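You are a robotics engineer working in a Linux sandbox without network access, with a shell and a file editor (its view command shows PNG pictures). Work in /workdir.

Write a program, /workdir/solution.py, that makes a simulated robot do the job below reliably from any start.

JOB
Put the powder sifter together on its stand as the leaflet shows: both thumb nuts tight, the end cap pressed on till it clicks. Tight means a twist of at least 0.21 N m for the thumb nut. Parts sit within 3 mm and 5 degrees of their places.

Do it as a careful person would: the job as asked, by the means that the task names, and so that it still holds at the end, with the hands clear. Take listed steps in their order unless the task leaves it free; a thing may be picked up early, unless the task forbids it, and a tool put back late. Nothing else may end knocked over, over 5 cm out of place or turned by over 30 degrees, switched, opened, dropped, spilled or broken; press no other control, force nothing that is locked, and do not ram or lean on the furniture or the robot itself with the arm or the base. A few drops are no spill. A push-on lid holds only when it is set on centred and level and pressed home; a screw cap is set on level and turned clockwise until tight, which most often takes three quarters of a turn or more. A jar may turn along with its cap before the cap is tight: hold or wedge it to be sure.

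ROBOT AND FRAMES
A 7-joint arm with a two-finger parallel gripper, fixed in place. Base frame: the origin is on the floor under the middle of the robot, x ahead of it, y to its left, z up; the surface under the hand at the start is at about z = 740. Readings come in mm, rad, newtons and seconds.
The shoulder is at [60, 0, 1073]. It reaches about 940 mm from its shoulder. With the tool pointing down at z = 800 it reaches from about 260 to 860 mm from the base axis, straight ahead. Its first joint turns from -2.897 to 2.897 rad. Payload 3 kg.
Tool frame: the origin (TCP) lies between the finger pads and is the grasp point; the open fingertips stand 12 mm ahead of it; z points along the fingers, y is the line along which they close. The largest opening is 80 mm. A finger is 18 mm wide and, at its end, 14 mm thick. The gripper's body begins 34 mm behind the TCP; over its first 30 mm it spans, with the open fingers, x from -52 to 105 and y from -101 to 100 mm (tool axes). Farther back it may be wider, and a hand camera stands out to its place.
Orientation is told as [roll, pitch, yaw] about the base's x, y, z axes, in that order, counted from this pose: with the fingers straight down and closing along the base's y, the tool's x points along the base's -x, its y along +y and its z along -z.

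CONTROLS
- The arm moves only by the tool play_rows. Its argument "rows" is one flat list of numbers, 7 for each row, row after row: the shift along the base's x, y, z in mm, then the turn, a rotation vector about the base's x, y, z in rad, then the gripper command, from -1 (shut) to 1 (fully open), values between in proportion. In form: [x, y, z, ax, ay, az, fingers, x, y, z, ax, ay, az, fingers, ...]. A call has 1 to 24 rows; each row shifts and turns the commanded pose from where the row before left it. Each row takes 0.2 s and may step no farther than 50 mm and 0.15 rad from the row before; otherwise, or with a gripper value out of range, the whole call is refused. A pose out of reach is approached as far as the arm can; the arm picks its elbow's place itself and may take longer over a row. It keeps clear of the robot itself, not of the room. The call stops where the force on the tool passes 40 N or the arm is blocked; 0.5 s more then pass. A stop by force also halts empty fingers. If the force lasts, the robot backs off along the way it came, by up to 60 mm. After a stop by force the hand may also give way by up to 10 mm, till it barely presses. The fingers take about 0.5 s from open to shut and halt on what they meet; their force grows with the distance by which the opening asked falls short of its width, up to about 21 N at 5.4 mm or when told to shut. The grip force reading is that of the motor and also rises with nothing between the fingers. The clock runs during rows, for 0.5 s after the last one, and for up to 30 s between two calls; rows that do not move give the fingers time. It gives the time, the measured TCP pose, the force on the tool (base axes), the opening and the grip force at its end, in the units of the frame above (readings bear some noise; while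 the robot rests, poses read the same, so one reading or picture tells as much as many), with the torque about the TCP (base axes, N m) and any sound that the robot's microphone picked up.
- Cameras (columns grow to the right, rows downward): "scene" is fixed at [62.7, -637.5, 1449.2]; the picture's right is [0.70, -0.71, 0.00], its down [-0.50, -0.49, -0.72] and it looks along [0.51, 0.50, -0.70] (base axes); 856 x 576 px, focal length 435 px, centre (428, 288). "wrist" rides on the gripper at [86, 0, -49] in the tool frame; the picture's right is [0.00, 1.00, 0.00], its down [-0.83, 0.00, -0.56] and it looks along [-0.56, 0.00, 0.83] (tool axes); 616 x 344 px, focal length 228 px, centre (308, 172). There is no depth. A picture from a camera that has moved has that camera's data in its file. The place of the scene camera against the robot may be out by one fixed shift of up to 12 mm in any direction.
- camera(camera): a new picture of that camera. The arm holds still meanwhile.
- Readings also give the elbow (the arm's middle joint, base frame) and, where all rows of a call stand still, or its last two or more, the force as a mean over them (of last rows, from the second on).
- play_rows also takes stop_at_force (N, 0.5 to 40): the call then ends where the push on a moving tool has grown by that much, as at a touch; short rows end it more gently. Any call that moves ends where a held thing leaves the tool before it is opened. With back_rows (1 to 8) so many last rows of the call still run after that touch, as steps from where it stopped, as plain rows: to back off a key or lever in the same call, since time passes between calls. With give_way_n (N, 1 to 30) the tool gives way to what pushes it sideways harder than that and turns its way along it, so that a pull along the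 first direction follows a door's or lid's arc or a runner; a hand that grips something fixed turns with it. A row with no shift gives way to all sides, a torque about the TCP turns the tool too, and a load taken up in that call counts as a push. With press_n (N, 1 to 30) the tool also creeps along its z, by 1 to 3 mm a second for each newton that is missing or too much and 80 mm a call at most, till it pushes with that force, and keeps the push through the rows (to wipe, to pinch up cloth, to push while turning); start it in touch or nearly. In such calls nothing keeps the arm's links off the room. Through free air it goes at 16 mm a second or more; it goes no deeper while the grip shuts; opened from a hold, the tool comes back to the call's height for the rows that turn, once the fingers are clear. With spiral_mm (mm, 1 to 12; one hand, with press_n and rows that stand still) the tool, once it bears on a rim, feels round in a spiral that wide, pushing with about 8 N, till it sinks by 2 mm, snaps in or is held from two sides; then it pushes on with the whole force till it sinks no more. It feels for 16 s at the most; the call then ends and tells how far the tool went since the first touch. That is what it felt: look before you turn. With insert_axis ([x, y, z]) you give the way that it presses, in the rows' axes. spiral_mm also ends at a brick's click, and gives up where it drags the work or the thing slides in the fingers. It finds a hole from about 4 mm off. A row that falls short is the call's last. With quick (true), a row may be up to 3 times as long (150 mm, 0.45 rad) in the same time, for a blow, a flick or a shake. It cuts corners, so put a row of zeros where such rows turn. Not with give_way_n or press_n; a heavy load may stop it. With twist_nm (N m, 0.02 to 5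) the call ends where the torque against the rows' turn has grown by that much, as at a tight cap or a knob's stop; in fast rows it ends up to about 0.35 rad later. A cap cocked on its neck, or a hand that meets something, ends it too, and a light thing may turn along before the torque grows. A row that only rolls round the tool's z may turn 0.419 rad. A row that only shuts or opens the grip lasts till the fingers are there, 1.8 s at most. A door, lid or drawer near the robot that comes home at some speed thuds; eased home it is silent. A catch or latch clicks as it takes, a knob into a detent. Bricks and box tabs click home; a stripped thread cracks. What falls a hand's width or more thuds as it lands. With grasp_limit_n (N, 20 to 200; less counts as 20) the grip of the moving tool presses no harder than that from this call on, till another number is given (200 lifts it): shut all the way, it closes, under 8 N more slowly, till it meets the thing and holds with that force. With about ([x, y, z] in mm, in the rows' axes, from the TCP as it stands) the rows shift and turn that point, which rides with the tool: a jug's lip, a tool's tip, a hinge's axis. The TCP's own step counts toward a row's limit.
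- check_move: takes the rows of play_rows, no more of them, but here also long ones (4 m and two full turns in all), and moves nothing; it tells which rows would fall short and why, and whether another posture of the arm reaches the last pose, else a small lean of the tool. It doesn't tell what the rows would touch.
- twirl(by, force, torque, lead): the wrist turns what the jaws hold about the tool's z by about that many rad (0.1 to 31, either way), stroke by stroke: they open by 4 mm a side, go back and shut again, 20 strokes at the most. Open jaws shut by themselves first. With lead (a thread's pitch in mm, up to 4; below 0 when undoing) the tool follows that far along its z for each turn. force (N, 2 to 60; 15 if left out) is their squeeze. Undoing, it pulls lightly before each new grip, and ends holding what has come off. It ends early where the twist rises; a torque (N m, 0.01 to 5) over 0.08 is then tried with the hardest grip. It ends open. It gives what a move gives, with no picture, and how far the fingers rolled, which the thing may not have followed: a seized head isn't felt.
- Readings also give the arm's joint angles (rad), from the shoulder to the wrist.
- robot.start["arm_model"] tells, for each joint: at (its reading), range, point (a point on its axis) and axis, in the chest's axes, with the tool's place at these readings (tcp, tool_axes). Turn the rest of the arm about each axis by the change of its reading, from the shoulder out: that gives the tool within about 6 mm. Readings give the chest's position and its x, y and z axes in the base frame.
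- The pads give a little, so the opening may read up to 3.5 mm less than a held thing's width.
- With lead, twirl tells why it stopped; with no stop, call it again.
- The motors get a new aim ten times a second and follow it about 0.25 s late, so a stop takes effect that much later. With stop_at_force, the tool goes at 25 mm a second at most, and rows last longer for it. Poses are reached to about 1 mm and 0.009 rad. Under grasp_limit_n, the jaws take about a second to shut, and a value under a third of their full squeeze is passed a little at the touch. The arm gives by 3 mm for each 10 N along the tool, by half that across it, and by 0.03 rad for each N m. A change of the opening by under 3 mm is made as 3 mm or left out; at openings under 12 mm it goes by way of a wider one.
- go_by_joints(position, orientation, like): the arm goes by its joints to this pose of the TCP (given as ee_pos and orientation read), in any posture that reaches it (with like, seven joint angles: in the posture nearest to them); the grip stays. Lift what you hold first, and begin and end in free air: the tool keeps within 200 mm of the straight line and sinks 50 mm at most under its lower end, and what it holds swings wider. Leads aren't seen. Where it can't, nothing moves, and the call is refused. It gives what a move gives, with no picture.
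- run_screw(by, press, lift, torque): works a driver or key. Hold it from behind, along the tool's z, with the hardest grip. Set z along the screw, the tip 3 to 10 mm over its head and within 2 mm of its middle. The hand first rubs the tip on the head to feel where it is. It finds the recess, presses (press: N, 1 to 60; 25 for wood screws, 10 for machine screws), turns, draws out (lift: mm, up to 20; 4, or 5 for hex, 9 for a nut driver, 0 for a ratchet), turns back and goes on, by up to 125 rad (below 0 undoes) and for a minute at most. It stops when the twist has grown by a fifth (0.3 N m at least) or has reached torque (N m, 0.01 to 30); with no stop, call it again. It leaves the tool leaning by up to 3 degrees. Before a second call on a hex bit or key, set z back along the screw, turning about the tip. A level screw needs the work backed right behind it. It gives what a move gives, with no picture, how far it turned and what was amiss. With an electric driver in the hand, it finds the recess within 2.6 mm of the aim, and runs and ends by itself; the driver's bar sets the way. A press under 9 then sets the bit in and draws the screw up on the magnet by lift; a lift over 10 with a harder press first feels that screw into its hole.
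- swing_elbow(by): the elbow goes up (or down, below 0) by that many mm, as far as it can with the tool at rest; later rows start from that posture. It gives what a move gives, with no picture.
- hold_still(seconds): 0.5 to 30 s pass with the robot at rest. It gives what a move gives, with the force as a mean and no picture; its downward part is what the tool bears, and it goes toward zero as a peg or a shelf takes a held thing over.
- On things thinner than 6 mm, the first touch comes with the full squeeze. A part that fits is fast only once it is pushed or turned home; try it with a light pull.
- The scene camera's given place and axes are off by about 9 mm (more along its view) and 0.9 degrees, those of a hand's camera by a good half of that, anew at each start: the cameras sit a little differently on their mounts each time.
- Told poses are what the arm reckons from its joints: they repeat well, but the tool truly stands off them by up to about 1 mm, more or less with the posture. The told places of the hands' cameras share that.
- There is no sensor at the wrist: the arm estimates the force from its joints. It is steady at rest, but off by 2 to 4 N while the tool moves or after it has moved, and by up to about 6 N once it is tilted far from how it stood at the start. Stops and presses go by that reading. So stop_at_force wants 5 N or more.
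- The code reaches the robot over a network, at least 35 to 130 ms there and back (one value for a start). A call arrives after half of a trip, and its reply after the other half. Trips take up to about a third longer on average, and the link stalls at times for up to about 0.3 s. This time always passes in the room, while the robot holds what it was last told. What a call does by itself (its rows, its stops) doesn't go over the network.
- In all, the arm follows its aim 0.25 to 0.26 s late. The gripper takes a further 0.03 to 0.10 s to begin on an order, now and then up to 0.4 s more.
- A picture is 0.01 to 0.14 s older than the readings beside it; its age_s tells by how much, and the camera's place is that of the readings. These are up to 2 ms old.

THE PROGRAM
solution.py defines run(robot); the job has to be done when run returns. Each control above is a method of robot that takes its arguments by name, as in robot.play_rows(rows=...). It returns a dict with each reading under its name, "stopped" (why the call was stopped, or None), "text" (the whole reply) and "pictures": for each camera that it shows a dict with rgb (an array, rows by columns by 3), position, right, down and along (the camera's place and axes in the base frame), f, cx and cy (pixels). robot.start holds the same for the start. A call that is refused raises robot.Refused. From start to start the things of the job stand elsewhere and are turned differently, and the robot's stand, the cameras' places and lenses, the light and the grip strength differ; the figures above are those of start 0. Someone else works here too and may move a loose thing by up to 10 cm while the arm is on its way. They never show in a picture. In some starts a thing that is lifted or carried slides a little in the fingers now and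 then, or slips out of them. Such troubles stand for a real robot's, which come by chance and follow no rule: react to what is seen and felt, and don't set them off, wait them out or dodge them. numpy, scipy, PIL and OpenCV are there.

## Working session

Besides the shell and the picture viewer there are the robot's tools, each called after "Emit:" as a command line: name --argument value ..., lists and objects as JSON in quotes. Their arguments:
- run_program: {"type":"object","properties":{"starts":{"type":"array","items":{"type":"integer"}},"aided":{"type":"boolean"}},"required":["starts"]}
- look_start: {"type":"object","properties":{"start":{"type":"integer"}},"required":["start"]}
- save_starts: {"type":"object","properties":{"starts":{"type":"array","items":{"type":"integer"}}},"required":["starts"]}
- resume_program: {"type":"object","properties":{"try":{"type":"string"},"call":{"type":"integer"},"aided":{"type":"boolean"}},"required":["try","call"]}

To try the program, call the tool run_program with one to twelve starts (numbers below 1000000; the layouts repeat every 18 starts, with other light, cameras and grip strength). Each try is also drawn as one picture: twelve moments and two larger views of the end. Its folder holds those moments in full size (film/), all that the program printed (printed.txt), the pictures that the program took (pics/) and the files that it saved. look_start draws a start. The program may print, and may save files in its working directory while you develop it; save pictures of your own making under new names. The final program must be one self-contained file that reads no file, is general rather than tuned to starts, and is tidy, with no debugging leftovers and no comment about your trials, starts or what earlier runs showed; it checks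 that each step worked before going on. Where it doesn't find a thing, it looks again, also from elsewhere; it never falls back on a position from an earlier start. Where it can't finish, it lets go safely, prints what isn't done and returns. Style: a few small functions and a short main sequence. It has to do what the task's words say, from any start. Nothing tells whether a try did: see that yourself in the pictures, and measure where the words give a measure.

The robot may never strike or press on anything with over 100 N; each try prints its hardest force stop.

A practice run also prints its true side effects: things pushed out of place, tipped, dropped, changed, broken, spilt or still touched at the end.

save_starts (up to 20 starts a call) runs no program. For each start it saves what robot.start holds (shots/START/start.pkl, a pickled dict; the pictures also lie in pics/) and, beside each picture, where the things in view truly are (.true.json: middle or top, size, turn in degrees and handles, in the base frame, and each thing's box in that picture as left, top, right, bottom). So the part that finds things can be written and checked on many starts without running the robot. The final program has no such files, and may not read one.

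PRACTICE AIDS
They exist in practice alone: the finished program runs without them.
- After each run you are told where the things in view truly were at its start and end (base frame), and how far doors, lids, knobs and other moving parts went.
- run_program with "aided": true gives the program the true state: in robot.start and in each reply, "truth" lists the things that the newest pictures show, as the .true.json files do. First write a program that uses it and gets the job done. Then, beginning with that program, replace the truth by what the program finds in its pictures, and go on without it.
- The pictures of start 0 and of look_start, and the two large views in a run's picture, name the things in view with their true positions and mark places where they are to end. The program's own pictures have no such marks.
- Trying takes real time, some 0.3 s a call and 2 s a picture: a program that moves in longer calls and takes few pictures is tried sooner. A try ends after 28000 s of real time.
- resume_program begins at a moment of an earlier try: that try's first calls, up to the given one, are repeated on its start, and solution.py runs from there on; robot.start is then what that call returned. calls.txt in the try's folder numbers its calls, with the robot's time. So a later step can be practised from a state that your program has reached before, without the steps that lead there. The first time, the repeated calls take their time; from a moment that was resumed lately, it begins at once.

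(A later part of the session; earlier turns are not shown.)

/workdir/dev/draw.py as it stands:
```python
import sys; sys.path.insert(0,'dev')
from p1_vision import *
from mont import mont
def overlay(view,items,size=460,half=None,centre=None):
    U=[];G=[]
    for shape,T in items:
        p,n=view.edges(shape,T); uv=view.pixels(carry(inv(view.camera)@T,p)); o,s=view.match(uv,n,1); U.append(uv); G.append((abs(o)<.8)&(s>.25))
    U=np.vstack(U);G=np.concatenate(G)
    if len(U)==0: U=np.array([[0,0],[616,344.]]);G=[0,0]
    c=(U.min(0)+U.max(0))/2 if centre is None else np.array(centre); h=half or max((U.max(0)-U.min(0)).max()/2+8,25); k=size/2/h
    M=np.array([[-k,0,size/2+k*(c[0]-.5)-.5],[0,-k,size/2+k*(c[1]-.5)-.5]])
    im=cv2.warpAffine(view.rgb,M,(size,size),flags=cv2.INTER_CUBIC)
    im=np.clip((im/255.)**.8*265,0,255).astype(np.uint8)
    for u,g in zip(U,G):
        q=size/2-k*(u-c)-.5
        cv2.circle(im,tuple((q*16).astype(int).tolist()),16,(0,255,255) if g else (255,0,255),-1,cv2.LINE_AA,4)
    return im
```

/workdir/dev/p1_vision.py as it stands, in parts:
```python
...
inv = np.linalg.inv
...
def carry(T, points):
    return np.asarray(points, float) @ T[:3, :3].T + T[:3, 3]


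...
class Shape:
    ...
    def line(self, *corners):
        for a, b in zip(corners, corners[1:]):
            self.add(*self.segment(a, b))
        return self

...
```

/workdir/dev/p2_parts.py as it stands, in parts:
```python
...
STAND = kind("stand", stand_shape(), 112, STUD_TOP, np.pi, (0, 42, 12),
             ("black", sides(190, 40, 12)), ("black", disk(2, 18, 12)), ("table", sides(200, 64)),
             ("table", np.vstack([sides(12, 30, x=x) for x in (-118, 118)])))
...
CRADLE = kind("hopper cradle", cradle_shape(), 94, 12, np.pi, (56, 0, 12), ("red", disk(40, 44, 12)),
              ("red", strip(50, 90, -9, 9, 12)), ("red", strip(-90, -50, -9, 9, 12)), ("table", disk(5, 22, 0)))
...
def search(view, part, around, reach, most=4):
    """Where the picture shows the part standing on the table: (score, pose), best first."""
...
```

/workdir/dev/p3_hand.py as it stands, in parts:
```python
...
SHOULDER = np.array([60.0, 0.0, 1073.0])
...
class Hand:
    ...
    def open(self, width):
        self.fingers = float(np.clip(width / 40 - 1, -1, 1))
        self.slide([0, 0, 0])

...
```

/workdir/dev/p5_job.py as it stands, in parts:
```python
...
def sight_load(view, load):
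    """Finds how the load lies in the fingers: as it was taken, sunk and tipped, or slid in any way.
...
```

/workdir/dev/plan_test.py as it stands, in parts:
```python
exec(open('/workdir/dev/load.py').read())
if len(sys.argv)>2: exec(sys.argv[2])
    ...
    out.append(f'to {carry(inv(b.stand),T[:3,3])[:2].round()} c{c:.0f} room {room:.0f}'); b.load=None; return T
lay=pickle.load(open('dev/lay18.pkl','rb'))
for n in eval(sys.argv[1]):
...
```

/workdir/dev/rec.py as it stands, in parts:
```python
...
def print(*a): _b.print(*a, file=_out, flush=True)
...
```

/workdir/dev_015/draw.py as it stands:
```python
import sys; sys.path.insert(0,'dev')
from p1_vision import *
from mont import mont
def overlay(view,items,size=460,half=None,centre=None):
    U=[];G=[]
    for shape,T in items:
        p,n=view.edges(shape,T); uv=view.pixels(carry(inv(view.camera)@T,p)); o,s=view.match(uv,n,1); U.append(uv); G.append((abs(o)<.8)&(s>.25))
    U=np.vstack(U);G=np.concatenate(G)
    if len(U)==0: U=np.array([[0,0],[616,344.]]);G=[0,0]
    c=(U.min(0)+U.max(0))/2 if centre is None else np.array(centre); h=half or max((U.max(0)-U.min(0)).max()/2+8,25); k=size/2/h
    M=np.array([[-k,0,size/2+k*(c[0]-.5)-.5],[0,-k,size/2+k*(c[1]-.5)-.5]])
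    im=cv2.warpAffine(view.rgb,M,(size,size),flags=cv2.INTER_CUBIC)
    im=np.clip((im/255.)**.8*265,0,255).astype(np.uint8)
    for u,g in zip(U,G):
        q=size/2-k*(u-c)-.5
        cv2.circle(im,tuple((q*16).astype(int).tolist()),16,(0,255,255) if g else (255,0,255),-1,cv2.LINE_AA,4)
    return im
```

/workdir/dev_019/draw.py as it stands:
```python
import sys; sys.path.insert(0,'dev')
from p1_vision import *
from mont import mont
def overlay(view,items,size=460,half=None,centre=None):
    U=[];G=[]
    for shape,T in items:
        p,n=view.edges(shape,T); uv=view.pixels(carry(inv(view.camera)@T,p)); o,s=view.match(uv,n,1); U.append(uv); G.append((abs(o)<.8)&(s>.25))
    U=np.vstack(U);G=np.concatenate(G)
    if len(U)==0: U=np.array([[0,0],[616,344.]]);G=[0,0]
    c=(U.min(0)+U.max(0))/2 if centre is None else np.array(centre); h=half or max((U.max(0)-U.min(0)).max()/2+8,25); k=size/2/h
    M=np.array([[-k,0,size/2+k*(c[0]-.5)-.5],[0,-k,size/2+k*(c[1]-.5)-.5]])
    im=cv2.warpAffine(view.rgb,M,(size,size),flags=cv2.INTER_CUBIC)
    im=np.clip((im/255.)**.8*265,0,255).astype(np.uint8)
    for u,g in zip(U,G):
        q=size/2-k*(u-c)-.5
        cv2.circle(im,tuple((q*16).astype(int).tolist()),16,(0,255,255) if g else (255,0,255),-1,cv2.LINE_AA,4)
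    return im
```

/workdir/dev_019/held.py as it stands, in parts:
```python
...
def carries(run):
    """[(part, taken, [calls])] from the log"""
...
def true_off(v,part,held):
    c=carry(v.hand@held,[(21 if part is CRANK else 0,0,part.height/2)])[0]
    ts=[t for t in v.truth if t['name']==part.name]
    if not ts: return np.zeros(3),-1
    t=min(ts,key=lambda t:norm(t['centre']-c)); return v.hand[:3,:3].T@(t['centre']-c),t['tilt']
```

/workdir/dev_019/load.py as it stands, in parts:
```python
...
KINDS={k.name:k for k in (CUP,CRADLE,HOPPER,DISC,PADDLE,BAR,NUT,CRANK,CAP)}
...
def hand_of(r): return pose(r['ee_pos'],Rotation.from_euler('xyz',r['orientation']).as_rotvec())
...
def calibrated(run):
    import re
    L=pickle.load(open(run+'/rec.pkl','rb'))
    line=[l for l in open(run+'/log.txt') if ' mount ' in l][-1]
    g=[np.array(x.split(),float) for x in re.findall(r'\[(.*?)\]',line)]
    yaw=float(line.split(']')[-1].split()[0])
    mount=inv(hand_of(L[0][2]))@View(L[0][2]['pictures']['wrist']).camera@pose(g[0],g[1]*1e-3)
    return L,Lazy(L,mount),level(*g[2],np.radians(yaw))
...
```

```bash
cd /workdir; cat dev/p2_parts.py dev/p4_calib.py
```

```text
# ---------------------------------------------------------------- the parts (origin: middle of the underside)

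TABLE_Z, POST_X, STUD_TOP = 740.0, 80.0, 192.0


def stand_shape():
    shape = Shape(3.0).box((-99.5, -49.5, 0), (99.5, 49.5, 11.5))
    shape.lathe([(34.3, 12), (34.3, 18), (30.3, 18), (28.6, 15), (28.6, 12)], rings=(1, 2, 3))
    post = [(9.4, 12), (9.4, 105), (6.5, 105), (6.5, 164.4), (3.9, 164.4), (3.9, 191), (2.9, STUD_TOP), (0, STUD_TOP)]
    for x in (-POST_X, POST_X):
        shape.lathe(post, rings=(1, 3, 6), flanks=(0, 2, 4), x=x)
    return shape


def cradle_shape():
    shape = Shape().lathe([(37.4, 0), (47, 0), (47, 12), (37.7, 12), (36.7, 10.9), (36.7, 1)], rings=(0, 3, 4))
    for side in (-1, 1):
        shape.box((66 * side - 27, -11.7, 0.4), (66 * side + 27, 11.7, 11.6), edges=False).ring(7.4, 11.6, POST_X * side)
        for z, rounded in ((0, 0.4), (12, 11.6)):
            shape.ring(47, z, arc=np.pi / 2 * side + np.array([-1.31, 1.31]))
            shape.line(*[(x * side, y, rounded) for x, y in ((45.5, -11.7), (92.7, -11.7), (92.7, 11.7), (45.5, 11.7))])
    return shape


def cup_shape():
    return Shape().lathe([(0, 0), (27.5, 0), (27.5, 60), (26.1, 60), (26.1, 2), (0, 2)], rings=(1, 2, 3), flanks=(1,))


def hopper_shape():
    profile = [(22.3, 0), (35.8, 15.6), (35.8, 29), (43.1, 29), (43.1, 72), (41, 72), (41, 32), (33.5, 32), (20, 0)]
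    return Shape().lathe(profile, rings=(0, 1, 3, 4, 5), flanks=(0, 1, 3))


def disc_shape():
    profile = [(0, 0), (39, 0), (39, 5), (35, 5), (9, 5), (4, 5), (4, 36.6), (2.6, 38), (0, 38)]
    return Shape(1.5).lathe(profile, rings=(1, 2, 3, 4, 7), flanks=(5,))


def paddle_shape():
    shape = Shape(1.2).lathe([(8, 0), (8, 38.5), (5.1, 38.5), (5.1, 51.6), (0, 51.6)], rings=(0, 1, 3), flanks=(0, 2))
    shape.box((-36.9, -1.5, 1), (36.9, 1.5, 12.8)).box((-3.4, -3.4, 51.6), (3.4, 3.4, 63.7))
    return shape.lathe([(3, 63.7), (3, 71), (2, 72), (0, 72)], rings=(2,), flanks=(0,))


def bar_shape():
    shape = Shape(0.8).ring(4.6, 11.8, -POST_X).ring(4.6, 11.8, POST_X).ring(5.7, 11.8)
    shape.spacing = 3.0
    return shape.box((-93, -12, 0), (93, 12, 11.8))


def nut_shape():
    profile = [(8.5, 0), (8.5, 6.1), (14.4, 6.1), (13.6, 15.8), (8.7, 16), (7.4, 16), (4.1, 16), (4.1, 0)]
    return Shape(1.0).lathe(profile, rings=(0, 2, 3, 4, 5, 6), flanks=(0, 2))


def crank_shape():
    shape = Shape(1.2).box((-11, -10.9, 0), (53, 10.9, 11.6))
    shape.line(*[(x, y, 11.6) for x, y in ((4, 4), (-4, 4), (-4, -4), (4, -4), (4, 4))])
    return shape.lathe([(7, 12), (8, 14), (8, 36), (5.7, 39), (0, 39)], flanks=(1,), x=42)


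def cap_shape():
    return Shape(0.8).lathe([(3.3, 7), (3.3, 0), (9.1, 0), (9.1, 13), (5, 14.5), (0, 15)], rings=(1, 2, 3), flanks=(2,))


def disk(r0, r1, z, x=0.0):
    """Points spread over a level annulus."""
    r, a = np.meshgrid(np.linspace(r0, r1, 3), np.arange(24) * np.pi / 12)
    return np.c_[x + (r * np.cos(a)).ravel(), (r * np.sin(a)).ravel(), np.full(r.size, z)]


def strip(x0, x1, y0, y1, z):
    """Points spread over a level rectangle."""
    x, y = np.meshgrid(np.linspace(x0, x1, 24), np.linspace(y0, y1, 3))
    return np.c_[x.ravel(), y.ravel(), np.full(x.size, z)]


def sides(length, gap, z=0.0, x=0.0):
    """Points along both sides of a part that lies along x."""
    return np.vstack([strip(x - length / 2, x + length / 2, side * gap, side * (gap + 4), z)[::2] for side in (-1, 1)])


def kind(name, shape, radius, height, period, key, *patches, foot=0.0):
    """period: the turn after which it looks the same (0: round); key: a point in its first colour patch."""
    return SimpleNamespace(name=name, shape=shape, radius=radius, height=height, period=period,
                           cloud=shape.cloud(), key=np.array(key, float), patches=patches, foot=foot)


STAND = kind("stand", stand_shape(), 112, STUD_TOP, np.pi, (0, 42, 12),
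             ("black", sides(190, 40, 12)), ("black", disk(2, 18, 12)), ("table", sides(200, 64)),
             ("table", np.vstack([sides(12, 30, x=x) for x in (-118, 118)])))
CUP = kind("catch cup", cup_shape(), 28, 60, 0, (0, 0, 60), ("grey", disk(6, 23, 60)), ("table", disk(33, 38, 60)))
CRADLE = kind("hopper cradle", cradle_shape(), 94, 12, np.pi, (56, 0, 12), ("red", disk(40, 44, 12)),
              ("red", strip(50, 90, -9, 9, 12)), ("red", strip(-90, -50, -9, 9, 12)), ("table", disk(5, 22, 0)))
HOPPER = kind("sifter hopper", hopper_shape(), 43, 72, 0, (38, 0, 72),
              ("beige", disk(30, 41, 72)), ("table", disk(48, 54, 72)))
DISC = kind("sieve disc", disc_shape(), 39, 38, 0, (0, 0, 5), ("grey", disk(12, 37, 5)), ("table", disk(45, 50, 2)))
PADDLE = kind("sifter paddle", paddle_shape(), 42, 72, np.pi, (0, 0, 20),
              ("blue", strip(-34, 34, 0, 0, 8)), ("blue", disk(0, 3, 22)), ("wood", sides(50, 20)), foot=12.0)
BAR = kind("bridge bar", bar_shape(), 94, 12, np.pi, (12, 0, 12), ("red", strip(-90, -10, -8, 8, 12)),
           ("red", strip(10, 90, -8, 8, 12)), ("table", sides(170, 24, 4)))
NUT = kind("thumb nut", nut_shape(), 15, 16, 0, (6, 0, 16),
           ("brass", disk(5, 6.5, 16)), ("black", disk(10.5, 12.5, 16)), ("table", disk(20, 24, 12)))
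CRANK = kind("sifter crank", crank_shape(), 54, 39, 2 * np.pi, (12, 0, 12),
             ("blue", strip(-9, 26, -8, 8, 12)), ("wood", disk(0, 4, 32, 42)), ("table", sides(56, 20, 4, 20)))
BLOCK = kind("peg block", Shape().box((-30, -30, -12), (30, 30, 0)).lathe([(4, 0), (4, 16)], flanks=(0,)), 43, 16,
             np.pi / 2, (0, 0, 0), ("wood", sides(50, 20)))
CAP = kind("end cap", cap_shape(), 9, 15, 0, (0, 0, 13), ("yellow", disk(1, 7, 13)), ("table", disk(14, 18, 10)))


# ---------------------------------------------------------------- finding parts

def grid(*axes):
    return np.stack(np.meshgrid(*axes, indexing="ij"), -1).reshape(-1, len(axes))


def span(half, step):
    return np.arange(-round(half / step), round(half / step) + 1) * step


def levels(places):
    """Level poses for rows of x, y, z, yaw."""
    poses = np.tile(np.eye(4), (len(places), 1, 1))
    poses[:, :3, :3] = Rotation.from_rotvec(np.outer(places[:, 3], UP)).as_matrix()
    poses[:, :3, 3] = places[:, :3]
    return poses


def colour_match(view, part, poses):
    """How well the picture has the part's colours, for each pose."""
    local = (inv(view.camera) @ poses).astype(np.float32)
    score = np.ones(len(poses))
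    for colour, points in part.patches:
        alive = np.flatnonzero(score > 0.05)
        spots = points.astype(np.float32) @ local[alive, :3, :3].transpose(0, 2, 1) + local[alive, None, :3, 3]
        uv = view.pixels(spots)
        inside = view.inside(uv)
        score[alive] *= (sample(view.colour(colour), uv) * inside).sum(1) / np.maximum(inside.sum(1), 0.5 * len(points))
    return score


def candidates(view, part, around, reach, most):
    """Level poses near around (x, y, table height) at which the part's colours show, with their scores."""
    step = np.clip(part.radius / 12, 2, 5)
    spots = grid(span(reach, step), span(reach, step), [part.foot + part.key[2]]) + around
    spots = spots[sample(view.colour(part.patches[0][0]), view.pixels(carry(inv(view.camera), spots))) > 0.4]
    yaws = np.arange(0, 2 * np.pi, 1.6 * step / part.radius) if part.period else [0.0]
    spots = spots[::len(spots) * len(yaws) // 150000 + 1]
    if not len(spots):
        return []
    poses = levels(np.c_[np.repeat(spots, len(yaws), 0), np.tile(yaws, len(spots))]) @ pose(-part.key)
    scores = np.concatenate([colour_match(view, part, chunk) for chunk in np.array_split(poses, len(poses) // 30000 + 1)])
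    found = []
    while len(found) < most and scores.max() > 0.12:
        found.append((scores.max(), poses[scores.argmax()]))
        scores[norm(poses[:, :2, 3] - found[-1][1][:2, 3], axis=1) < min(1.5 * part.radius, 50)] = 0
    return found


def fit_level(views, part, T, reach=6.0, rise=0.3):
    """The level pose near T whose edges fit the pictures best, and the share of the edges that was found."""
    turn = 1.0 / part.radius if part.period else 0.0
    step = max(reach / 6, 0.5)
    yaws = span(reach, 1.5 * step) * turn if part.period else [0.0]
    poses = T @ levels(grid(span(reach, step), span(reach, step), [0.0], yaws))
    T = poses[likeness(views, part.shape, poses, 1.0).argmax()]
    if part is BAR:
        poses = T @ levels(grid(span(5 * reach, 0.7), [0.0], [0.0], [0.0]))
        T = poses[likeness(views, part.shape, poses, 1.0).argmax()]
    x, share, _ = refine(lambda x: [(view, part.shape, T @ level(*x)) for view in views],
                         np.zeros(4), (3, 3, rise, 3 * turn + 1e-6), (2, 1.5, 1, 1))
    return T @ level(*x), share


def fit_free(views, part, T, spread, reaches=(3, 2, 1.5, 1, 1)):
    """The same for any pose near T; spread tells how far it may be off, as 3 shifts and 3 turns."""
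    x, share, _ = refine(lambda x: [(view, part.shape, T @ pose(x[:3], x[3:])) for view in views], np.zeros(6), spread, reaches)
    return T @ pose(x[:3], x[3:]), share


def search(view, part, around, reach, most=4):
    """Where the picture shows the part standing on the table: (score, pose), best first."""
    found = []
    for colour, T in candidates(view, part, around, reach, most):
        T, share = fit_level([view], part, T)
        found.append((share * np.sqrt(min(colour, colour_match(view, part, T[None])[0])), T))
    return sorted(found, key=lambda f: -f[0])


# How a part may come to rest after a fall: roll and pitch in degrees, and its height over the table.
RESTS = {
    CUP.name: [(roll, 0, 0) for roll in (0, 12, 78, 90, 102, 180)],
    CRADLE.name: [(0, 0, 0), (0, 8, 0), (8, 0, 0)],
    HOPPER.name: [(roll, 0, 0) for roll in (0, 25, 50, 65, 90, 180)],
    DISC.name: [(0, 0, 0), (12, 0, 0), (138, 0, 0)],
    PADDLE.name: [(0, 0, 0), (0, 0, PADDLE.foot), (90, 0, 0), (98, 0, 0)],
    BAR.name: [(0, 0, 0), (0, 6, 0), (90, 0, 0)],
    NUT.name: [(roll, 0, 0) for roll in (0, 46, 90, 180)],
    CRANK.name: [(0, 0, 0), (97, 0, 0), (-97, 0, 0), (0, 150, 0)],
    CAP.name: [(roll, 0, 0) for roll in (0, 90, 180)],
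}
OPEN_ENDS = {CUP.name: CUP.height, CAP.name: 0}


def resting(part, T, height):
    """The pose, raised or lowered till the part's lowest point is at that height."""
    return pose((height - carry(T, part.cloud)[:, 2].min()) * UP) @ T


def hollowness(views, part, T):
    """How much darker the open end of the cup or the cap looks than its closed end."""
    total = 0.0
    for view, z in product(views, (0, part.height)):
        spots = carry(T, disk(0, 0.7 * part.radius, z))
        sight = view.camera[:3, 3] - spots[0]
        facing = max(np.sign(z - 1) * sight @ T[:3, 2] / norm(sight), 0) * view.clear(spots).all()
        brightness = np.percentile(sample(view.tint, view.pixels(carry(inv(view.camera), spots)))[:, 2], 20)
        total += facing * (0.45 * abs(T[2, 2]) - 0.9 - brightness) * (1 if z == OPEN_ENDS[part.name] else -1)
    return total


def fit_fallen(views, part, around):
    """The pose of a part that lies any way up near around (x, y, table height), and the share of its edges found."""
    masks = [cv2.GaussianBlur(view.colour(part.patches[0][0]) + 1 - view.colour("table"), (0, 0), 1.5) / 2 for view in views]
    middle = part.cloud.mean(0)
    core = (middle + 0.93 * (part.cloud - middle))[::len(part.cloud) // 80 + 1]

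    def filled(poses):
        local = [inv(view.camera) @ poses for view in views]
        return np.mean([sample(mask, view.pixels(core @ T[:, :3, :3].transpose(0, 2, 1) + T[:, None, :3, 3])).mean(1)
                        for view, mask, T in zip(views, masks, local)], axis=0)

    def best_near(T, reach, step, blur):
        poses = levels(grid(span(reach, step), span(reach, step), [0], [0])) @ T
        scores = likeness(views, part.shape, poses, blur) + 0.5 * filled(poses)
        return scores.max(), poses[scores.argmax()]

    rough, fitted = [], []
    for roll, pitch, lift in RESTS[part.name]:
        for yaw in np.arange(0, 2 * np.pi, min(5 / part.radius, 0.26)) if part.period or roll % 180 else [0]:
            T = level(*around, yaw) @ pose(turn=np.radians((roll, pitch, 0))) @ pose(-middle)
            rough.append(best_near(resting(part, T, around[2] + lift), 15 + part.radius / 5, 2.5, 2.0))
    for _, T in sorted(rough, key=lambda f: -f[0])[:16]:
        T, share = fit_free(views, part, best_near(T, 3, 1, 1.0)[1], (2, 2, 2, 0.05, 0.05, 0.05))
        count = sum(len(view.edges(part.shape, T)[0]) for view in views)
        fitted.append(((share - 0.4) * count * filled(T[None])[0], T, share))
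    _, T, share = max(fitted, key=lambda f: f[0])
    if (part is CUP or part is CAP and abs(T[2, 2]) < 0.5) and hollowness(views, part, T) < 0:
        T = T @ pose((0, 0, part.height), (np.pi, 0, 0))
    return T, share


# ---------------------------------------------------------------- calibration on the stand

def sight_stand(view, guess):
    """Where a camera that is not yet calibrated sees the stand, or None."""
    for _, T in candidates(view, STAND, guess[:3, 3], 70, 1):
        T = T @ level(yaw=np.pi * (T[:3, 0] @ guess[:3, 0] < 0))
        sight = (T[:3, 3] - view.camera[:3, 3]) / (view.camera[2, 3] - T[2, 3])
        for wide, deep, step in ((12, 20, 2.0), (3, 5, 0.8)):
            places = grid(span(wide, step), span(wide, step), span(deep, 2 * step), span(wide / 160, step / 120))
            places[:, :2] -= np.outer(places[:, 2], T[:2, :2].T @ sight[:2])
            poses = T @ levels(places)
            T = poses[likeness([view], STAND.shape, poses, 0.7 * step).argmax()]
        T, share = fit_free([view], STAND, T, (5, 5, 5, 0.02, 0.02, 0.02))
        if share > 0.45:
            return T
    return None


def solve_mount(sightings, guess):
    """How the camera sits off its told place, and the stand's pose, from (view, pose seen) pairs.

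    The unknowns are 6 numbers for the camera, 4 for the stand and 6 for the small error of each hand pose.
    """
    marks = grid([-90, 90], [-40, 40], [10, 120])
    spread = np.r_[10, 10, 10, 0.015, 0.015, 0.015, 50, 50, 1.0, 0.2, np.tile(np.repeat([0.3, 0.0015], 3), len(sightings))]

    def seen(x):
        errors = x[10:].reshape(-1, 6)
        cameras = [view.hand @ pose(e[:3], e[3:]) @ inv(view.hand) @ view.camera @ pose(x[:3], x[3:6])
                   for (view, _), e in zip(sightings, errors)]
        return [(view, STAND.shape, view.camera @ inv(camera) @ guess @ level(*x[6:10]))
                for (view, _), camera in zip(sightings, cameras)]

    def misfit(x):
        apart = [carry(T, marks) - carry(sighted, marks) for (_, _, T), (_, sighted) in zip(seen(x), sightings)]
        return np.r_[np.ravel(apart), x / spread]

    x = least_squares(misfit, 0 * spread, x_scale=spread, loss="soft_l1").x
    x, share, _ = refine(seen, x, spread, (2, 1.5, 1, 1, 1), 0 * x)
    return pose(x[:3], x[3:6]), guess @ level(*x[6:10]), share


def find_stand(hand):
    """A rough pose of the stand, its x axis to the robot's right."""
    views = [View(picture) for picture in hand.robot.start["pictures"].values()]
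    start = hand.pose[:3, 3]
    for swing in (0.0, -0.7, -1.4, 0.7, None):
        found = [f for view in views for f in candidates(view, STAND, (0, 0, TABLE_Z), 900, 1)]
        score, T = max(found, key=lambda f: f[0], default=(0, None))
        if score > 0.5:
            return T @ level(yaw=np.pi * (np.sin(yaw_of(T) - bearing(T[:3, 3])) > 0))
        if swing is not None:
            yaw = bearing(start) + swing
            hand.move(level(SHOULDER[0] + 430 * np.cos(yaw), 430 * np.sin(yaw), 1080, yaw))
            views = [hand.look()]
    raise Trouble("the stand is not to be seen")


def calibrate(hand, guess):
    """Looks at the stand from several sides, corrects the camera's mount and returns the stand's pose and the views."""
    out, sightings = yaw_of(guess) + np.pi / 2, []
    sides_seen = [(0, 290, 38), (-1.1, 300, 56), (0.5, 290, 85), (1.3, 300, 56), (2.8, 300, 56),
                  (2.0, 330, 56), (0.7, 330, 45), (-0.5, 330, 70)]
    for swing, distance, dip in sides_seen:
        hand.move(within_reach(looking_at(guess[:3, 3] + 70 * UP, out + swing, distance, np.radians(dip))))
        view = hand.look()
        seen = sight_stand(view, guess)
        if seen is not None:
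            sightings.append((view, seen))
        if len(sightings) >= 5:
            error, stand, share = solve_mount(sightings, guess)
            note("mount", error[:3, 3], 1e3 * turn_of(error), stand[:3, 3], np.degrees(yaw_of(stand)), share)
            if share > 0.6:
                hand.mount = hand.mount @ error
                for view, _ in sightings:
                    view.camera = view.camera @ error
                return stand, [view for view, _ in sightings]
    raise Trouble("the hand camera could not be calibrated on the stand")
```

```bash
cd /workdir; cat dev/load.py; cat > dev/drawlay.py <<'EOF'
exec(open('/workdir/dev/load.py').read())
import matplotlib; matplotlib.use('Agg'); import matplotlib.pyplot as plt
lay=pickle.load(open('dev/lay18.pkl','rb'))
ns=eval(sys.argv[1])
fig,axs=plt.subplots((len(ns)+1)//2,2,figsize=(16,4.6*((len(ns)+1)//2)))
for n,ax in zip(ns,axs.ravel()):
    S,back,loose=lay[n]
    for k,T in loose+[('stand',S)]:
        part=KINDS[k] if k!='stand' else STAND
        p=carry(inv(S)@T,part.cloud); ax.plot(p[:,0],p[:,1],'.',ms=1); ax.text(*p[:,:2].mean(0),k.split()[-1],fontsize=8)
    b=carry(inv(S),back); b=b[b[:,2]<5]; ax.plot(b[:,0],b[:,1],'k.',ms=2)
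    s=carry(inv(S),SHOULDER); ax.plot(*s[:2],'r*'); ax.axhline(-208)
    a=np.linspace(0,6.3,100)
    for r in (420,680): ax.plot(s[0]+r*np.cos(a),s[1]+r*np.sin(a),'r:',lw=.5)
    ax.set_xlim(-660,660); ax.set_ylim(-260,450); ax.set_aspect(1); ax.set_title(str(n))
plt.tight_layout(); plt.savefig('/tmp/lay.png',dpi=80)
EOF
python -c "import matplotlib" && python dev/drawlay.py "[1,4,5,10,13,15]"
```

```text
import sys,pickle,json,glob,time; sys.path.insert(0,'/workdir/dev')
exec(''.join(open(f).read() for f in sorted(glob.glob('/workdir/dev/p[0-9]_*.py'))))
from draw import overlay,mont
np.set_printoptions(linewidth=200,suppress=True)
def views(run):
    L=pickle.load(open(run+'/rec.pkl','rb')); V=[]; last=L[0][2]
    for i,(n,kw,r) in enumerate(L):
        if 'ee_pos' in r: last=r
        if n=='camera' and kw['camera']=='wrist':
            v=View(r['pictures']['wrist']); v.hand=pose(last['ee_pos'],Rotation.from_euler('xyz',last['orientation']).as_rotvec()); v.width=last['gripper_width']
            v.told=v.camera; v.screens=[(finger_shape(v.width),v.hand)]; v.call=i; v.truth=r.get('truth'); V.append(v)
    return L,V
KINDS={k.name:k for k in (CUP,CRADLE,HOPPER,DISC,PADDLE,BAR,NUT,CRANK,CAP)}
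def note(*a):
    def f(v):
        if isinstance(v, (float, np.floating)): return f'{v:.2f}'
        if isinstance(v, (np.ndarray, list)): return '[' + ' '.join(f'{x:.1f}' if isinstance(v, np.ndarray) else f'{x:g}' for x in v) + ']'
        return str(v)
    print(*map(f,a))
def hand_of(r): return pose(r['ee_pos'],Rotation.from_euler('xyz',r['orientation']).as_rotvec())
class Lazy:
    def __init__(s,L,mount): s.L,s.mount=L,mount
    def __iter__(s): return (i for i,(n,kw,r) in enumerate(s.L) if n=='camera')
    def __getitem__(s,i):
        last=next(r for n,kw,r in s.L[i::-1] if 'ee_pos' in r); r=s.L[i][2]
        v=View(r['pictures']['wrist']); v.hand=hand_of(last); v.width=last['gripper_width']; v.camera=v.hand@s.mount
        v.screens=[(finger_shape(v.width),v.hand)]; v.call=i; v.truth=r.get('truth'); return v
def calibrated(run):
    import re
    L=pickle.load(open(run+'/rec.pkl','rb'))
    line=[l for l in open(run+'/log.txt') if ' mount ' in l][-1]
    g=[np.array(x.split(),float) for x in re.findall(r'\[(.*?)\]',line)]
    yaw=float(line.split(']')[-1].split()[0])
    mount=inv(hand_of(L[0][2]))@View(L[0][2]['pictures']['wrist']).camera@pose(g[0],g[1]*1e-3)
    return L,Lazy(L,mount),level(*g[2],np.radians(yaw))
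def fitdims(make,p0,sp,views,poses,psp,iters=(2,1.5,1,1,1,1,1)):
    p=np.array(p0,float); sp=np.array(sp,float); poses=[T.copy() for T in poses]; X=np.zeros((len(views),6))
    for reach in iters:
        n=len(p)+6*len(views); H=np.eye(n); g=np.r_[(p0-p)/sp,(-X/np.array(psp)).ravel()]; sh=[]
        S=make(p); Sn=[make(p+d) for d in np.diag(sp*1e-3)]
        for i,v in enumerate(views):
            T=poses[i]@pose(X[i,:3],X[i,3:]); loc=inv(v.camera)@T; eye=inv(loc)[:3,3]
            allp,_=S.outline(eye); pts,nr=v.edges(S,T)
            idx=[np.argmin(norm(allp-q,axis=1)) for q in pts]
            uv=v.pixels(carry(loc,pts)); o,s=v.match(uv,nr,reach); w=2*s/(1+(o/(.6*reach))**2)**2
            J=np.zeros((n,len(pts)))
            for k,s2 in enumerate(Sn):
                q=s2.outline(eye)[0]
                if len(q)==len(allp): J[k]=((v.pixels(carry(loc,q[idx]))-uv)*nr).sum(1)*1e3
            for k in range(6):
                x=X[i].copy(); x[k]+=psp[i][k]*1e-3
                J[len(p)+6*i+k]=((v.pixels(carry(inv(v.camera)@poses[i]@pose(x[:3],x[3:]),pts))-uv)*nr).sum(1)*1e3
            H+=(J*w)@J.T; g+=J@(w*o); sh.append(np.mean((abs(o)<.8)&(s>.25)))
        d=np.linalg.solve(H,g); p+=sp*d[:len(p)]; X+=np.array(psp)*d[len(p):].reshape(-1,6)
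    print(p.round(2),(sp*np.sqrt(np.diag(inv(H)))[:len(p)]).round(2),np.round(sh,2))
    return p,[T@pose(x[:3],x[3:]) for T,x in zip(poses,X)]Traceback (most recent call last):
  File "<string>", line 1, in <module>
    import matplotlib
ModuleNotFoundError: No module named 'matplotlib'
```

```bash
cd /workdir; cat > dev/drawlay.py <<'EOF'
exec(open('/workdir/dev/load.py').read())
lay=pickle.load(open('dev/lay18.pkl','rb'))
ns=eval(sys.argv[1]); ims=[]; k_=0.6
def px(p): return tuple(int(v) for v in ((p[0]+660)*k_,(450-p[1])*k_))
for n in ns:
    im=np.full((int(710*k_),int(1320*k_),3),255,np.uint8)
    S,back,loose=lay[n]
    for k,T in loose+[('stand',S)]:
        part=KINDS[k] if k!='stand' else STAND
        p=carry(inv(S)@T,part.cloud)
        for q in p: cv2.circle(im,px(q),1,(200,100,0),-1)
        cv2.putText(im,k.split()[-1],px(p.mean(0)),0,.4,(0,0,0))
    b=carry(inv(S),back); b=b[b[:,2]<5]
    for q in b: cv2.circle(im,px(q),1,(0,0,0),-1)
    s=carry(inv(S),SHOULDER)
    for r in (420,680): cv2.circle(im,px(s),int(r*k_),(0,0,255),1)
    cv2.line(im,px((-660,-208)),px((660,-208)),(0,150,0)); cv2.putText(im,f'{n} shoulder {s[:2].round()}',(10,20),0,.6,(0,0,0)); im[0]=0; im[:,0]=0
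    ims.append(im)
cv2.imwrite('/tmp/lay.png',np.vstack([np.hstack(ims[i:i+2]) for i in range(0,len(ims),2)]))
EOF
python dev/drawlay.py "[1,4,5,10,13,15]"
```

```text
(no output)
```

View /tmp/lay.png

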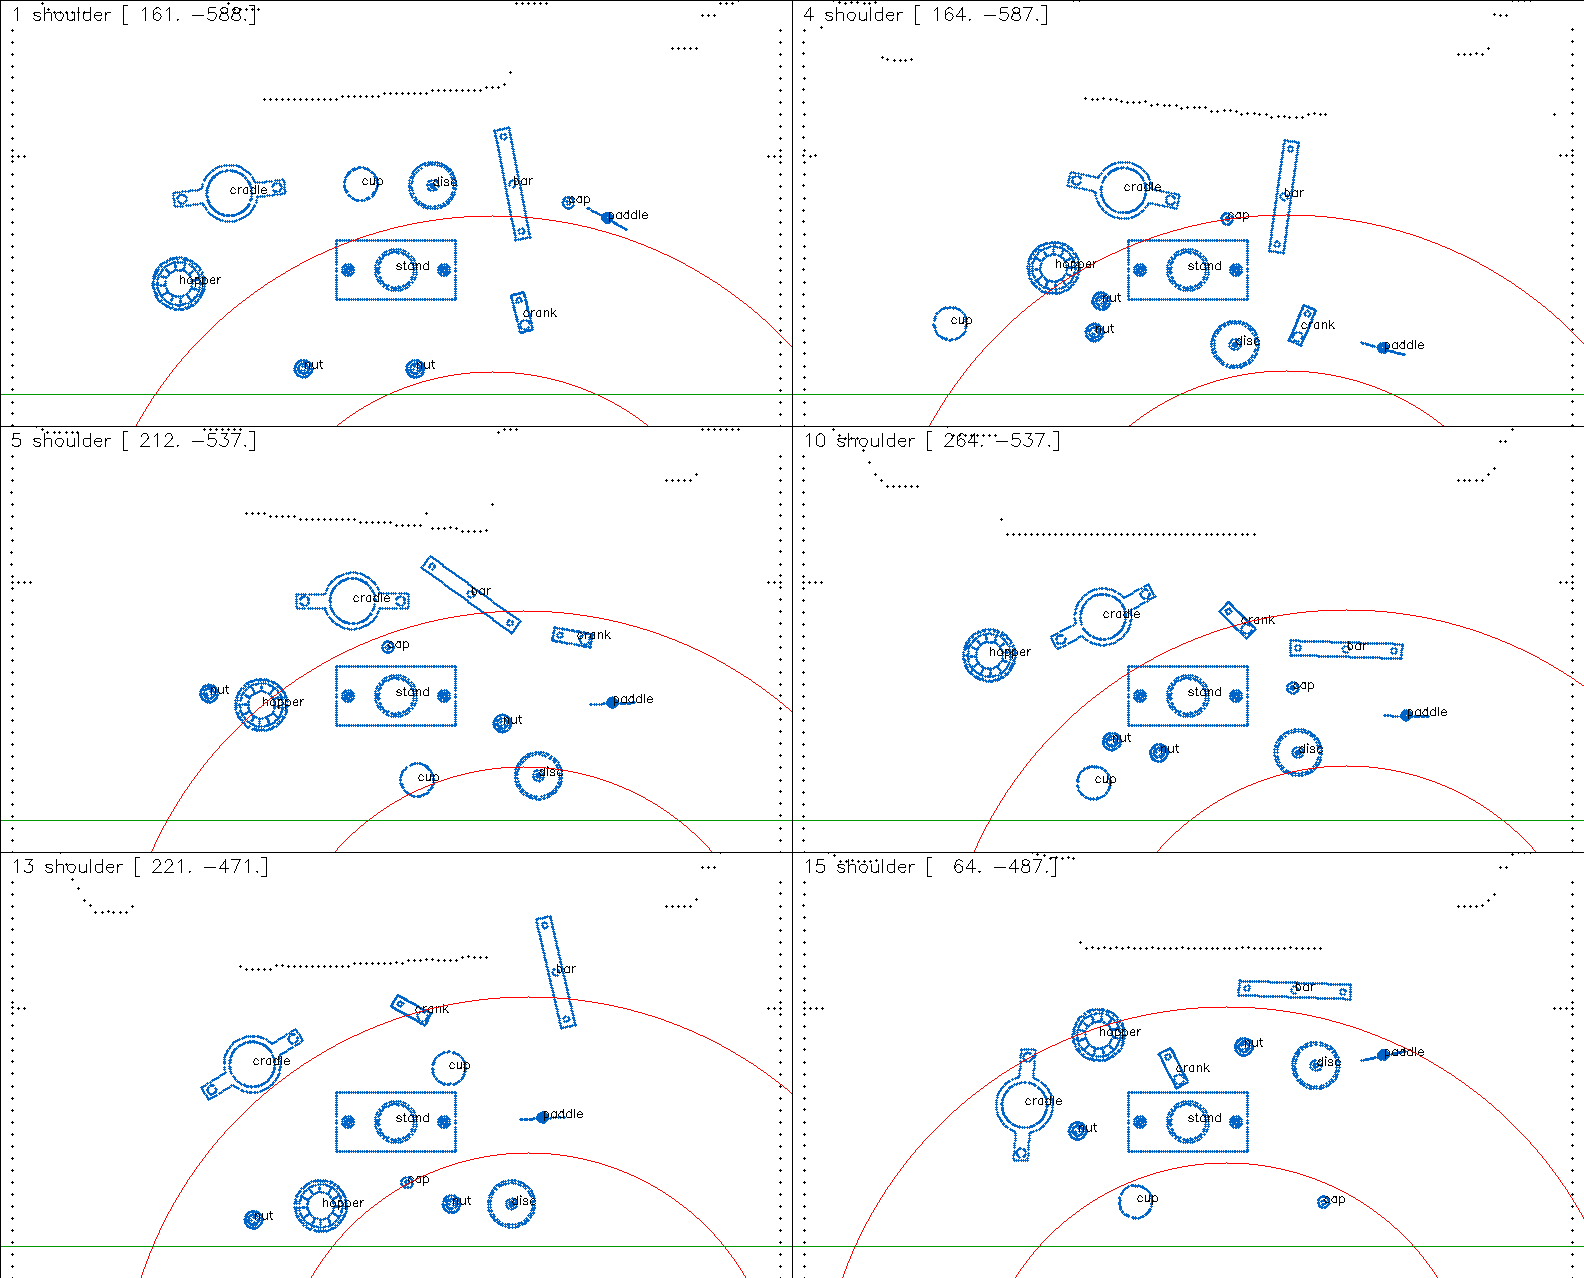

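```bash
cd /workdir; ls runs | tr '\n' ' '; for d in runs/*; do s=${d##*_}; s=${s//[!0-9]/}; [ -z "$s" ] && continue; l=$((10#$s % 18)); if [ -f $d/log.txt ] && { [ $l = 4 ] || [ $l = 15 ] || [ $l = 1 ]; }; then echo "== $d L$l $(tail -1 $d/log.txt | cut -c1-80)"; grep -E ' grip ' $d/log.txt | awk '$3>100' | sed 's/  */ /g' | cut -c1-170; fi; done 2>&1 | tail -50
```

```text
008_start17 009_start17 010_start17 011_start17 012_start37 012_start39 012_start40 012_start41 012_start42 012_start43 012_start46 012_start47 012_start48 012_start49 012_start51 012_start52 013_start53 013_start54 014_start55 014_start56 014_start57 014_start58 014_start59 014_start60 015_start61 015_start62 015_start63 015_start64 015_start65 015_start66 015_start67 015_start68 015_start69 015_start70 015_start71 015_start72 016_start73 016_start74 016_start75 016_start76 016_start77 016_start78 016_start79 016_start80 016_start81 016_start82 016_start83 016_start84 017_start85 017_start86 018_start85 019_start85 020_start87 020_start88 020_start89 020_start90 021_start91 021_start92 021_start93 021_start94 022_start100 022_start95 022_start96 022_start97 022_start98 022_start99 == runs/012_start37 L1  17 survey 3 crank[471. 348.]0.96 bar[597. 494.]0.95 cradle[256. 817.]0.92 disc[
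== runs/012_start40 L4  30 survey 9 disc[328. 387.]0.98 bar[560. 503.]0.98 crank[449. 337.]0.97 cradle[
== runs/012_start51 L15  30 survey 9 bar[642. 418.]0.91 cradle[188. 601.]0.87 crank[413. 489.]0.84 disc[
== runs/014_start55 L1 The sifter is put together.
== runs/014_start58 L4 The sifter is put together.
 51 grip 280.41 [0.0 41.8 16.0] gaps [13.0 21.8 4.5 30.7 23.8 9.5] twist 0.98 lean 14.00 stretch 683.56
245 grip 102.27 [0.0 0.0 16.9] gaps [14.3 25.3 39.9 11.4 44.1 19.8] twist 2.74 lean 21.00 stretch 671.94
== runs/015_start69 L15 The sifter is put together.
138 grip 235.78 [50.0 0.0 16.0] gaps [17.3 22.5 3.1 30.0 34.5 99.0] twist 1.75 lean 14.00 stretch 655.70
== runs/016_start73 L1 161 DROP end cap 7 13 [181.2 71.2 6.8] 0 [740 755] flew 79.01
== runs/016_start76 L4 166 DROP end cap 3 10 [67.4 87.2 8.3] 0 [740 755] flew 24.82
 55 grip 205.64 [23.6 34.5 14.0] gaps [13.1 21.9 41.9 40.9 58.2 7.5] twist 0.45 lean 0.00 stretch 706.53
== runs/020_start87 L15 The sifter is put together.
233 grip 292.81 [-50.0 0.0 16.0] gaps [9.7 22.9 1.1 24.6 32.5 99.0] twist 1.75 lean 14.00 stretch 657.03
277 grip 295.40 [50.0 0.0 16.0] gaps [9.9 23.1 1.0 24.9 32.1 99.0] twist 1.76 lean 14.00 stretch 657.42
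282 grip 290.88 [50.0 0.0 16.0] gaps [10.0 23.2 1.2 24.9 32.2 99.0] twist 1.76 lean 14.00 stretch 657.36
== runs/021_start91 L1 499     true-est (hand) [-0.1 -0.7 -0.7] tilt 0 est 0.44
== runs/021_start94 L4 Stopped: the hand cannot get at the fallen catch cup. Not done: catch cup, hoppe
```

```bash
cd /workdir; head -40 runs/022_start100/log.txt | sed 's/  */ /g' | cut -c1-190
```

```text
 10 mount [-2.1 -4.5 0.2] [2.1 -10.0 -0.7] [254.5 565.4 739.8] -45.00 0.90
 13 elbow 47.14 23.01 [-1.395 -0.853 2.758 0.848 0.459 1.707 0.681] -0.09 None
 16 elbow 71.25 51.64 [-1.225 -0.304 2.372 1.784 0.309 1.412 0.269] -0.13 None
 19 survey 3 bar[495. 433.]0.98 disc[316. 370.]0.94 cup[ 41. 575.]0.88 cap[387. 451.]0.86 cradle[248. 759.]0.83 crank[402. 617.]0.83 nut[110. 603.]0.77 hopper[ 69. 849.]0.75 paddle[487. 285.
 19 catch cup
 19 MAKE ROOM hopper cradle 372.59
 19 grip 72.81 [12.4 -39.9 16.9] gaps [9.8 22.2 28.9 31.4 35.2 27.0] twist -1.31 lean 21.00 stretch 686.27
 21 elbow 71.20 43.83 [-1.653 -1.033 2.719 1.112 0.738 1.281 0.922] -0.11 None
 24 approach [0.3 0.2 1.0] [248.3 759.7 740.7] 0.91
 29 held [-1.4 -0.3 -0.0 -0.9] [-0.0 -0.1 0.6 2.0] 0.37 0.94 SLID
 29 seating 0.00 [10.3 22.5 27.6 29.7 21.9 99.0] 0.49
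 32 elbow 78.55 48.71 [-1.25 -1.087 2.733 1.133 0.208 1.309 -0.541] -0.18 None
 33 held [0.0 0.2 0.0 -0.0] [-0.0 0.0 -0.0 0.0] 0.08 0.08 
 37 lowered [0.1 0.3 18.3] [-1.6 1.1 16.0] [-0.3 0.4 4.3] stopped in row 5: the force on the tool changed by
 38 held [-0.1 -0.1 -0.0 -0.0] [-0.0 -0.0 0.1 -0.0] 0.06 0.06 
 38 BLOCKED [-1.7 0.9 16.1] 0.21
 40 held [-0.0 -0.1 0.0 0.0] [0.0 0.0 -0.1 -0.0] 0.08 0.08 
 46 lowered [-3.1 1.5 20.0] [-3.6 1.8 16.6] [-0.5 -1.6 5.9] stopped in row 7: the force on the tool changed by
 47 held [-0.0 -0.1 -0.0 -0.0] [-0.0 -0.0 0.1 -0.0] 0.07 0.07 
 47 BLOCKED [-3.8 1.7 16.5] 0.32
 49 held [-0.0 -0.1 0.0 0.0] [0.1 0.0 -0.1 -0.0] 0.08 0.08 
 51 lowered [-1.4 1.4 23.0] [-1.2 1.9 23.1] [-1.5 -1.3 2.0] stopped in row 3: the force on the tool changed by
 52 held [0.0 -0.1 0.1 0.0] [0.1 -0.0 0.0 -0.0] 0.10 0.10 
 52 BLOCKED [-1.2 2.0 23.2] 0.33
 54 held [-0.0 -0.1 0.1 0.0] [0.1 0.0 -0.0 -0.0] 0.09 0.09 
 58 lowered [-4.1 1.4 24.2] [-3.5 0.7 24.1] [-1.7 -0.7 4.8] stopped in row 3: the force on the tool changed by
 59 held [0.0 -0.1 0.0 0.0] [0.1 -0.0 0.0 -0.0] 0.09 0.09 
 59 BLOCKED [-3.5 0.7 24.1] 0.15
 61 held [-0.0 -0.2 0.0 0.0] [0.0 0.0 -0.0 -0.0] 0.09 0.09 
 66 lowered [-2.3 0.8 23.7] [-2.8 1.0 -1.8] [0.1 -1.9 0.7] stopped in row 18: the force on the tool changed b
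 67 held [1.0 -0.3 0.1 4.5] [0.2 0.8 0.4 0.0] 0.12 0.85 SUNK
 67 BLOCKED [-2.3 1.0 2.8] 0.72
 69 held [0.1 -0.0 -0.1 -0.0] [0.1 0.1 0.1 -0.0] 0.84 0.84 
 73 lowered [-2.8 -0.7 7.9] [-2.2 -0.3 2.9] [0.2 -2.2 1.2] stopped in row 6: the force on the tool changed by
 74 held [0.2 0.0 -0.1 -0.0] [0.1 0.1 0.1 -0.0] 0.86 0.86 
 74 BLOCKED [-2.2 -0.3 2.8] 0.25
 76 held [0.1 -0.0 -0.1 -0.0] [0.1 0.1 0.1 -0.0] 0.84 0.84 
 78 lowered [-0.9 1.1 7.9] [-0.3 1.7 2.8] [-0.8 -0.8 2.0] stopped in row 7: the force on the tool changed by
 79 held [0.1 0.0 -0.1 -0.0] [0.1 0.1 0.1 -0.0] 0.86 0.86 
 79 BLOCKED [-0.3 1.8 2.8] 0.20
```

```bash
cd /workdir; cat dev/held.py; cat dev/draw.py; sed -n 40,60p runs/022_start100/log.txt | sed 's/  */ /g' | cut -c1-190
```

```text
exec(open('/workdir/dev/load.py').read())
def carries(run):
    """[(part, taken, [calls])] from the log"""
    L,D,stand=calibrated(run); out=[]; lines=open(run+'/log.txt').read().split('\n')
    for k,l in enumerate(lines):
        t=l[4:].strip()
        if t.startswith('approach'):
            c=int(l[:3]); at=np.array(l.split('[')[2].split(']')[0].split(),float)
            calls=[]
            for m in lines[k+1:]:
                u=m[4:].strip()
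                if u.startswith(('approach','grip','TROUBLE')): break
                if u.startswith('held'): calls.append(int(m[:3]))
            if not calls: continue
            v=D[c]; ts=[x for x in v.truth if x['name'] in KINDS]
            x=min(ts,key=lambda x:norm(np.array(x['centre'][:2])-at[:2])-(21 if x['name']=='sifter crank' else 0)); part=KINDS[x['name']]
            T=fit_level([v],part,level(*at,np.radians(x['yaw'])),reach=2)[0]; T[:3,3]=at
            shut=hand_of(L[calls[0]-2][2]); out.append((part,inv(shut)@T,calls))
    return L,D,stand,out
def true_off(v,part,held):
    c=carry(v.hand@held,[(21 if part is CRANK else 0,0,part.height/2)])[0]
    ts=[t for t in v.truth if t['name']==part.name]
    if not ts: return np.zeros(3),-1
    t=min(ts,key=lambda t:norm(t['centre']-c)); return v.hand[:3,:3].T@(t['centre']-c),t['tilt']
import sys; sys.path.insert(0,'dev')
from p1_vision import *
from mont import mont
def overlay(view,items,size=460,half=None,centre=None):
    U=[];G=[]
    for shape,T in items:
        p,n=view.edges(shape,T); uv=view.pixels(carry(inv(view.camera)@T,p)); o,s=view.match(uv,n,1); U.append(uv); G.append((abs(o)<.8)&(s>.25))
    U=np.vstack(U);G=np.concatenate(G)
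    if len(U)==0: U=np.array([[0,0],[616,344.]]);G=[0,0]
    c=(U.min(0)+U.max(0))/2 if centre is None else np.array(centre); h=half or max((U.max(0)-U.min(0)).max()/2+8,25); k=size/2/h
    M=np.array([[-k,0,size/2+k*(c[0]-.5)-.5],[0,-k,size/2+k*(c[1]-.5)-.5]])
    im=cv2.warpAffine(view.rgb,M,(size,size),flags=cv2.INTER_CUBIC)
    im=np.clip((im/255.)**.8*265,0,255).astype(np.uint8)
    for u,g in zip(U,G):
        q=size/2-k*(u-c)-.5
        cv2.circle(im,tuple((q*16).astype(int).tolist()),16,(0,255,255) if g else (255,0,255),-1,cv2.LINE_AA,4)
    return im
 79 BLOCKED [-0.3 1.8 2.8] 0.20
 81 held [0.1 -0.0 -0.1 -0.0] [0.1 0.1 0.1 -0.0] 0.84 0.84 
 83 lowered [-1.5 0.5 6.8] [-1.2 0.6 2.7] [0.7 -1.9 2.2] stopped in row 5: the force on the tool changed by
 84 held [0.2 0.0 -0.1 -0.0] [0.1 0.1 0.1 -0.0] 0.86 0.86 
 84 BLOCKED [-1.2 0.7 2.7] 0.16
 86 held [0.1 -0.0 -0.1 -0.0] [0.1 0.1 0.1 -0.0] 0.84 0.84 
 89 lowered [1.6 0.8 7.1] [2.1 0.9 2.9] [0.0 -0.7 2.4] stopped in row 4: the force on the tool changed by
 90 held [0.1 0.0 -0.1 -0.0] [0.1 0.1 0.1 -0.0] 0.86 0.86 
 90 BLOCKED [2.1 0.9 2.9] 0.16
 92 held [0.1 -0.0 -0.1 -0.0] [0.1 0.1 0.1 -0.0] 0.84 0.84 
 94 lowered [-0.9 3.4 7.7] [-0.6 3.1 2.8] [-0.9 -2.3 1.3] stopped in row 7: the force on the tool changed by
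 95 held [0.1 0.0 -0.1 -0.0] [0.1 0.1 0.1 -0.0] 0.86 0.86 
 95 BLOCKED [-0.6 3.2 2.8] 0.07
 96 TROUBLE the hopper cradle does not go into its place
 97 seating 10.49 [6.9 19.1 23.5 29.4 28.2 22.6] -1.37
100 elbow 78.75 34.23 [-1.707 -1.101 2.827 1.098 0.672 1.173 0.983] -0.08 None
101 held [0.2 0.0 -0.1 -0.0] [0.1 0.1 0.2 0.0] 0.88 0.88 
106 lowered [-0.6 0.5 20.1] [-0.5 0.2 2.0] [-1.0 1.1 1.6] stopped in row 13: the force on the tool changed b
107 held [0.2 0.0 -0.1 -0.0] [0.1 0.1 0.2 0.0] 0.91 0.91 
113 elbow 47.61 37.28 [-1.286 -0.887 2.529 0.86 0.62 1.731 0.623] -0.14 None
116 elbow 81.27 57.99 [-1.173 -0.321 2.309 1.784 0.333 1.421 0.246] -0.15 None
```

```bash
cd /workdir; cat > /tmp/h100.py <<'EOF'
exec(open('/workdir/dev/held.py').read())
L,D,stand,out=carries('runs/022_start100')
part,taken,calls=out[0]; print(part.name,calls)
load=SimpleNamespace(part=part,taken=taken,held=taken); ims=[]
for c in calls[:3]+[67]:
    v=D[c]; sight_load(v,load); print(c,true_off(v,part,load.held)); ims.append(overlay(v,[(part.shape,v.hand@load.held)],half=170,centre=(308,172)))
cv2.imwrite('/tmp/o.png',np.hstack(ims)[...,::-1])
EOF
python /tmp/h100.py
```

```text
Traceback (most recent call last):
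  File "/tmp/h100.py", line 2, in <module>
    L,D,stand,out=carries('runs/022_start100')
                  ~~~~~~~^^^^^^^^^^^^^^^^^^^^^
  File "<string>", line 15, in carries
TypeError: 'NoneType' object is not iterable
```

View /tmp/o.png

```text
The path /tmp/o.png does not exist. Please provide a valid path.
```

```bash
cd /workdir; cat > /tmp/h100.py <<'EOF'
exec(open('/workdir/dev/held.py').read())
L,D,stand=calibrated('runs/022_start100')
part=CRADLE; at=np.array([248.3,759.7,740.7]); v=D[24]
T=search(v,part,at,20)[0][1]; T[:3,3]=at
taken=inv(hand_of(L[27][2]))@T
load=SimpleNamespace(part=part,taken=taken,held=taken); ims=[]
for c in [29,33,38,67]:
    v=D[c]; sight_load(v,load); ims.append(overlay(v,[(part.shape,v.hand@load.held)],half=170,centre=(308,172)))
cv2.imwrite('/tmp/o.png',np.hstack(ims)[...,::-1])
EOF
python /tmp/h100.py
```

```text
Traceback (most recent call last):
  File "/tmp/h100.py", line 4, in <module>
    T=search(v,part,at,20)[0][1]; T[:3,3]=at
      ~~~~~~~~~~~~~~~~~~~~^^^
IndexError: list index out of range
```

View /tmp/o.png

```text
The path /tmp/o.png does not exist. Please provide a valid path.
```

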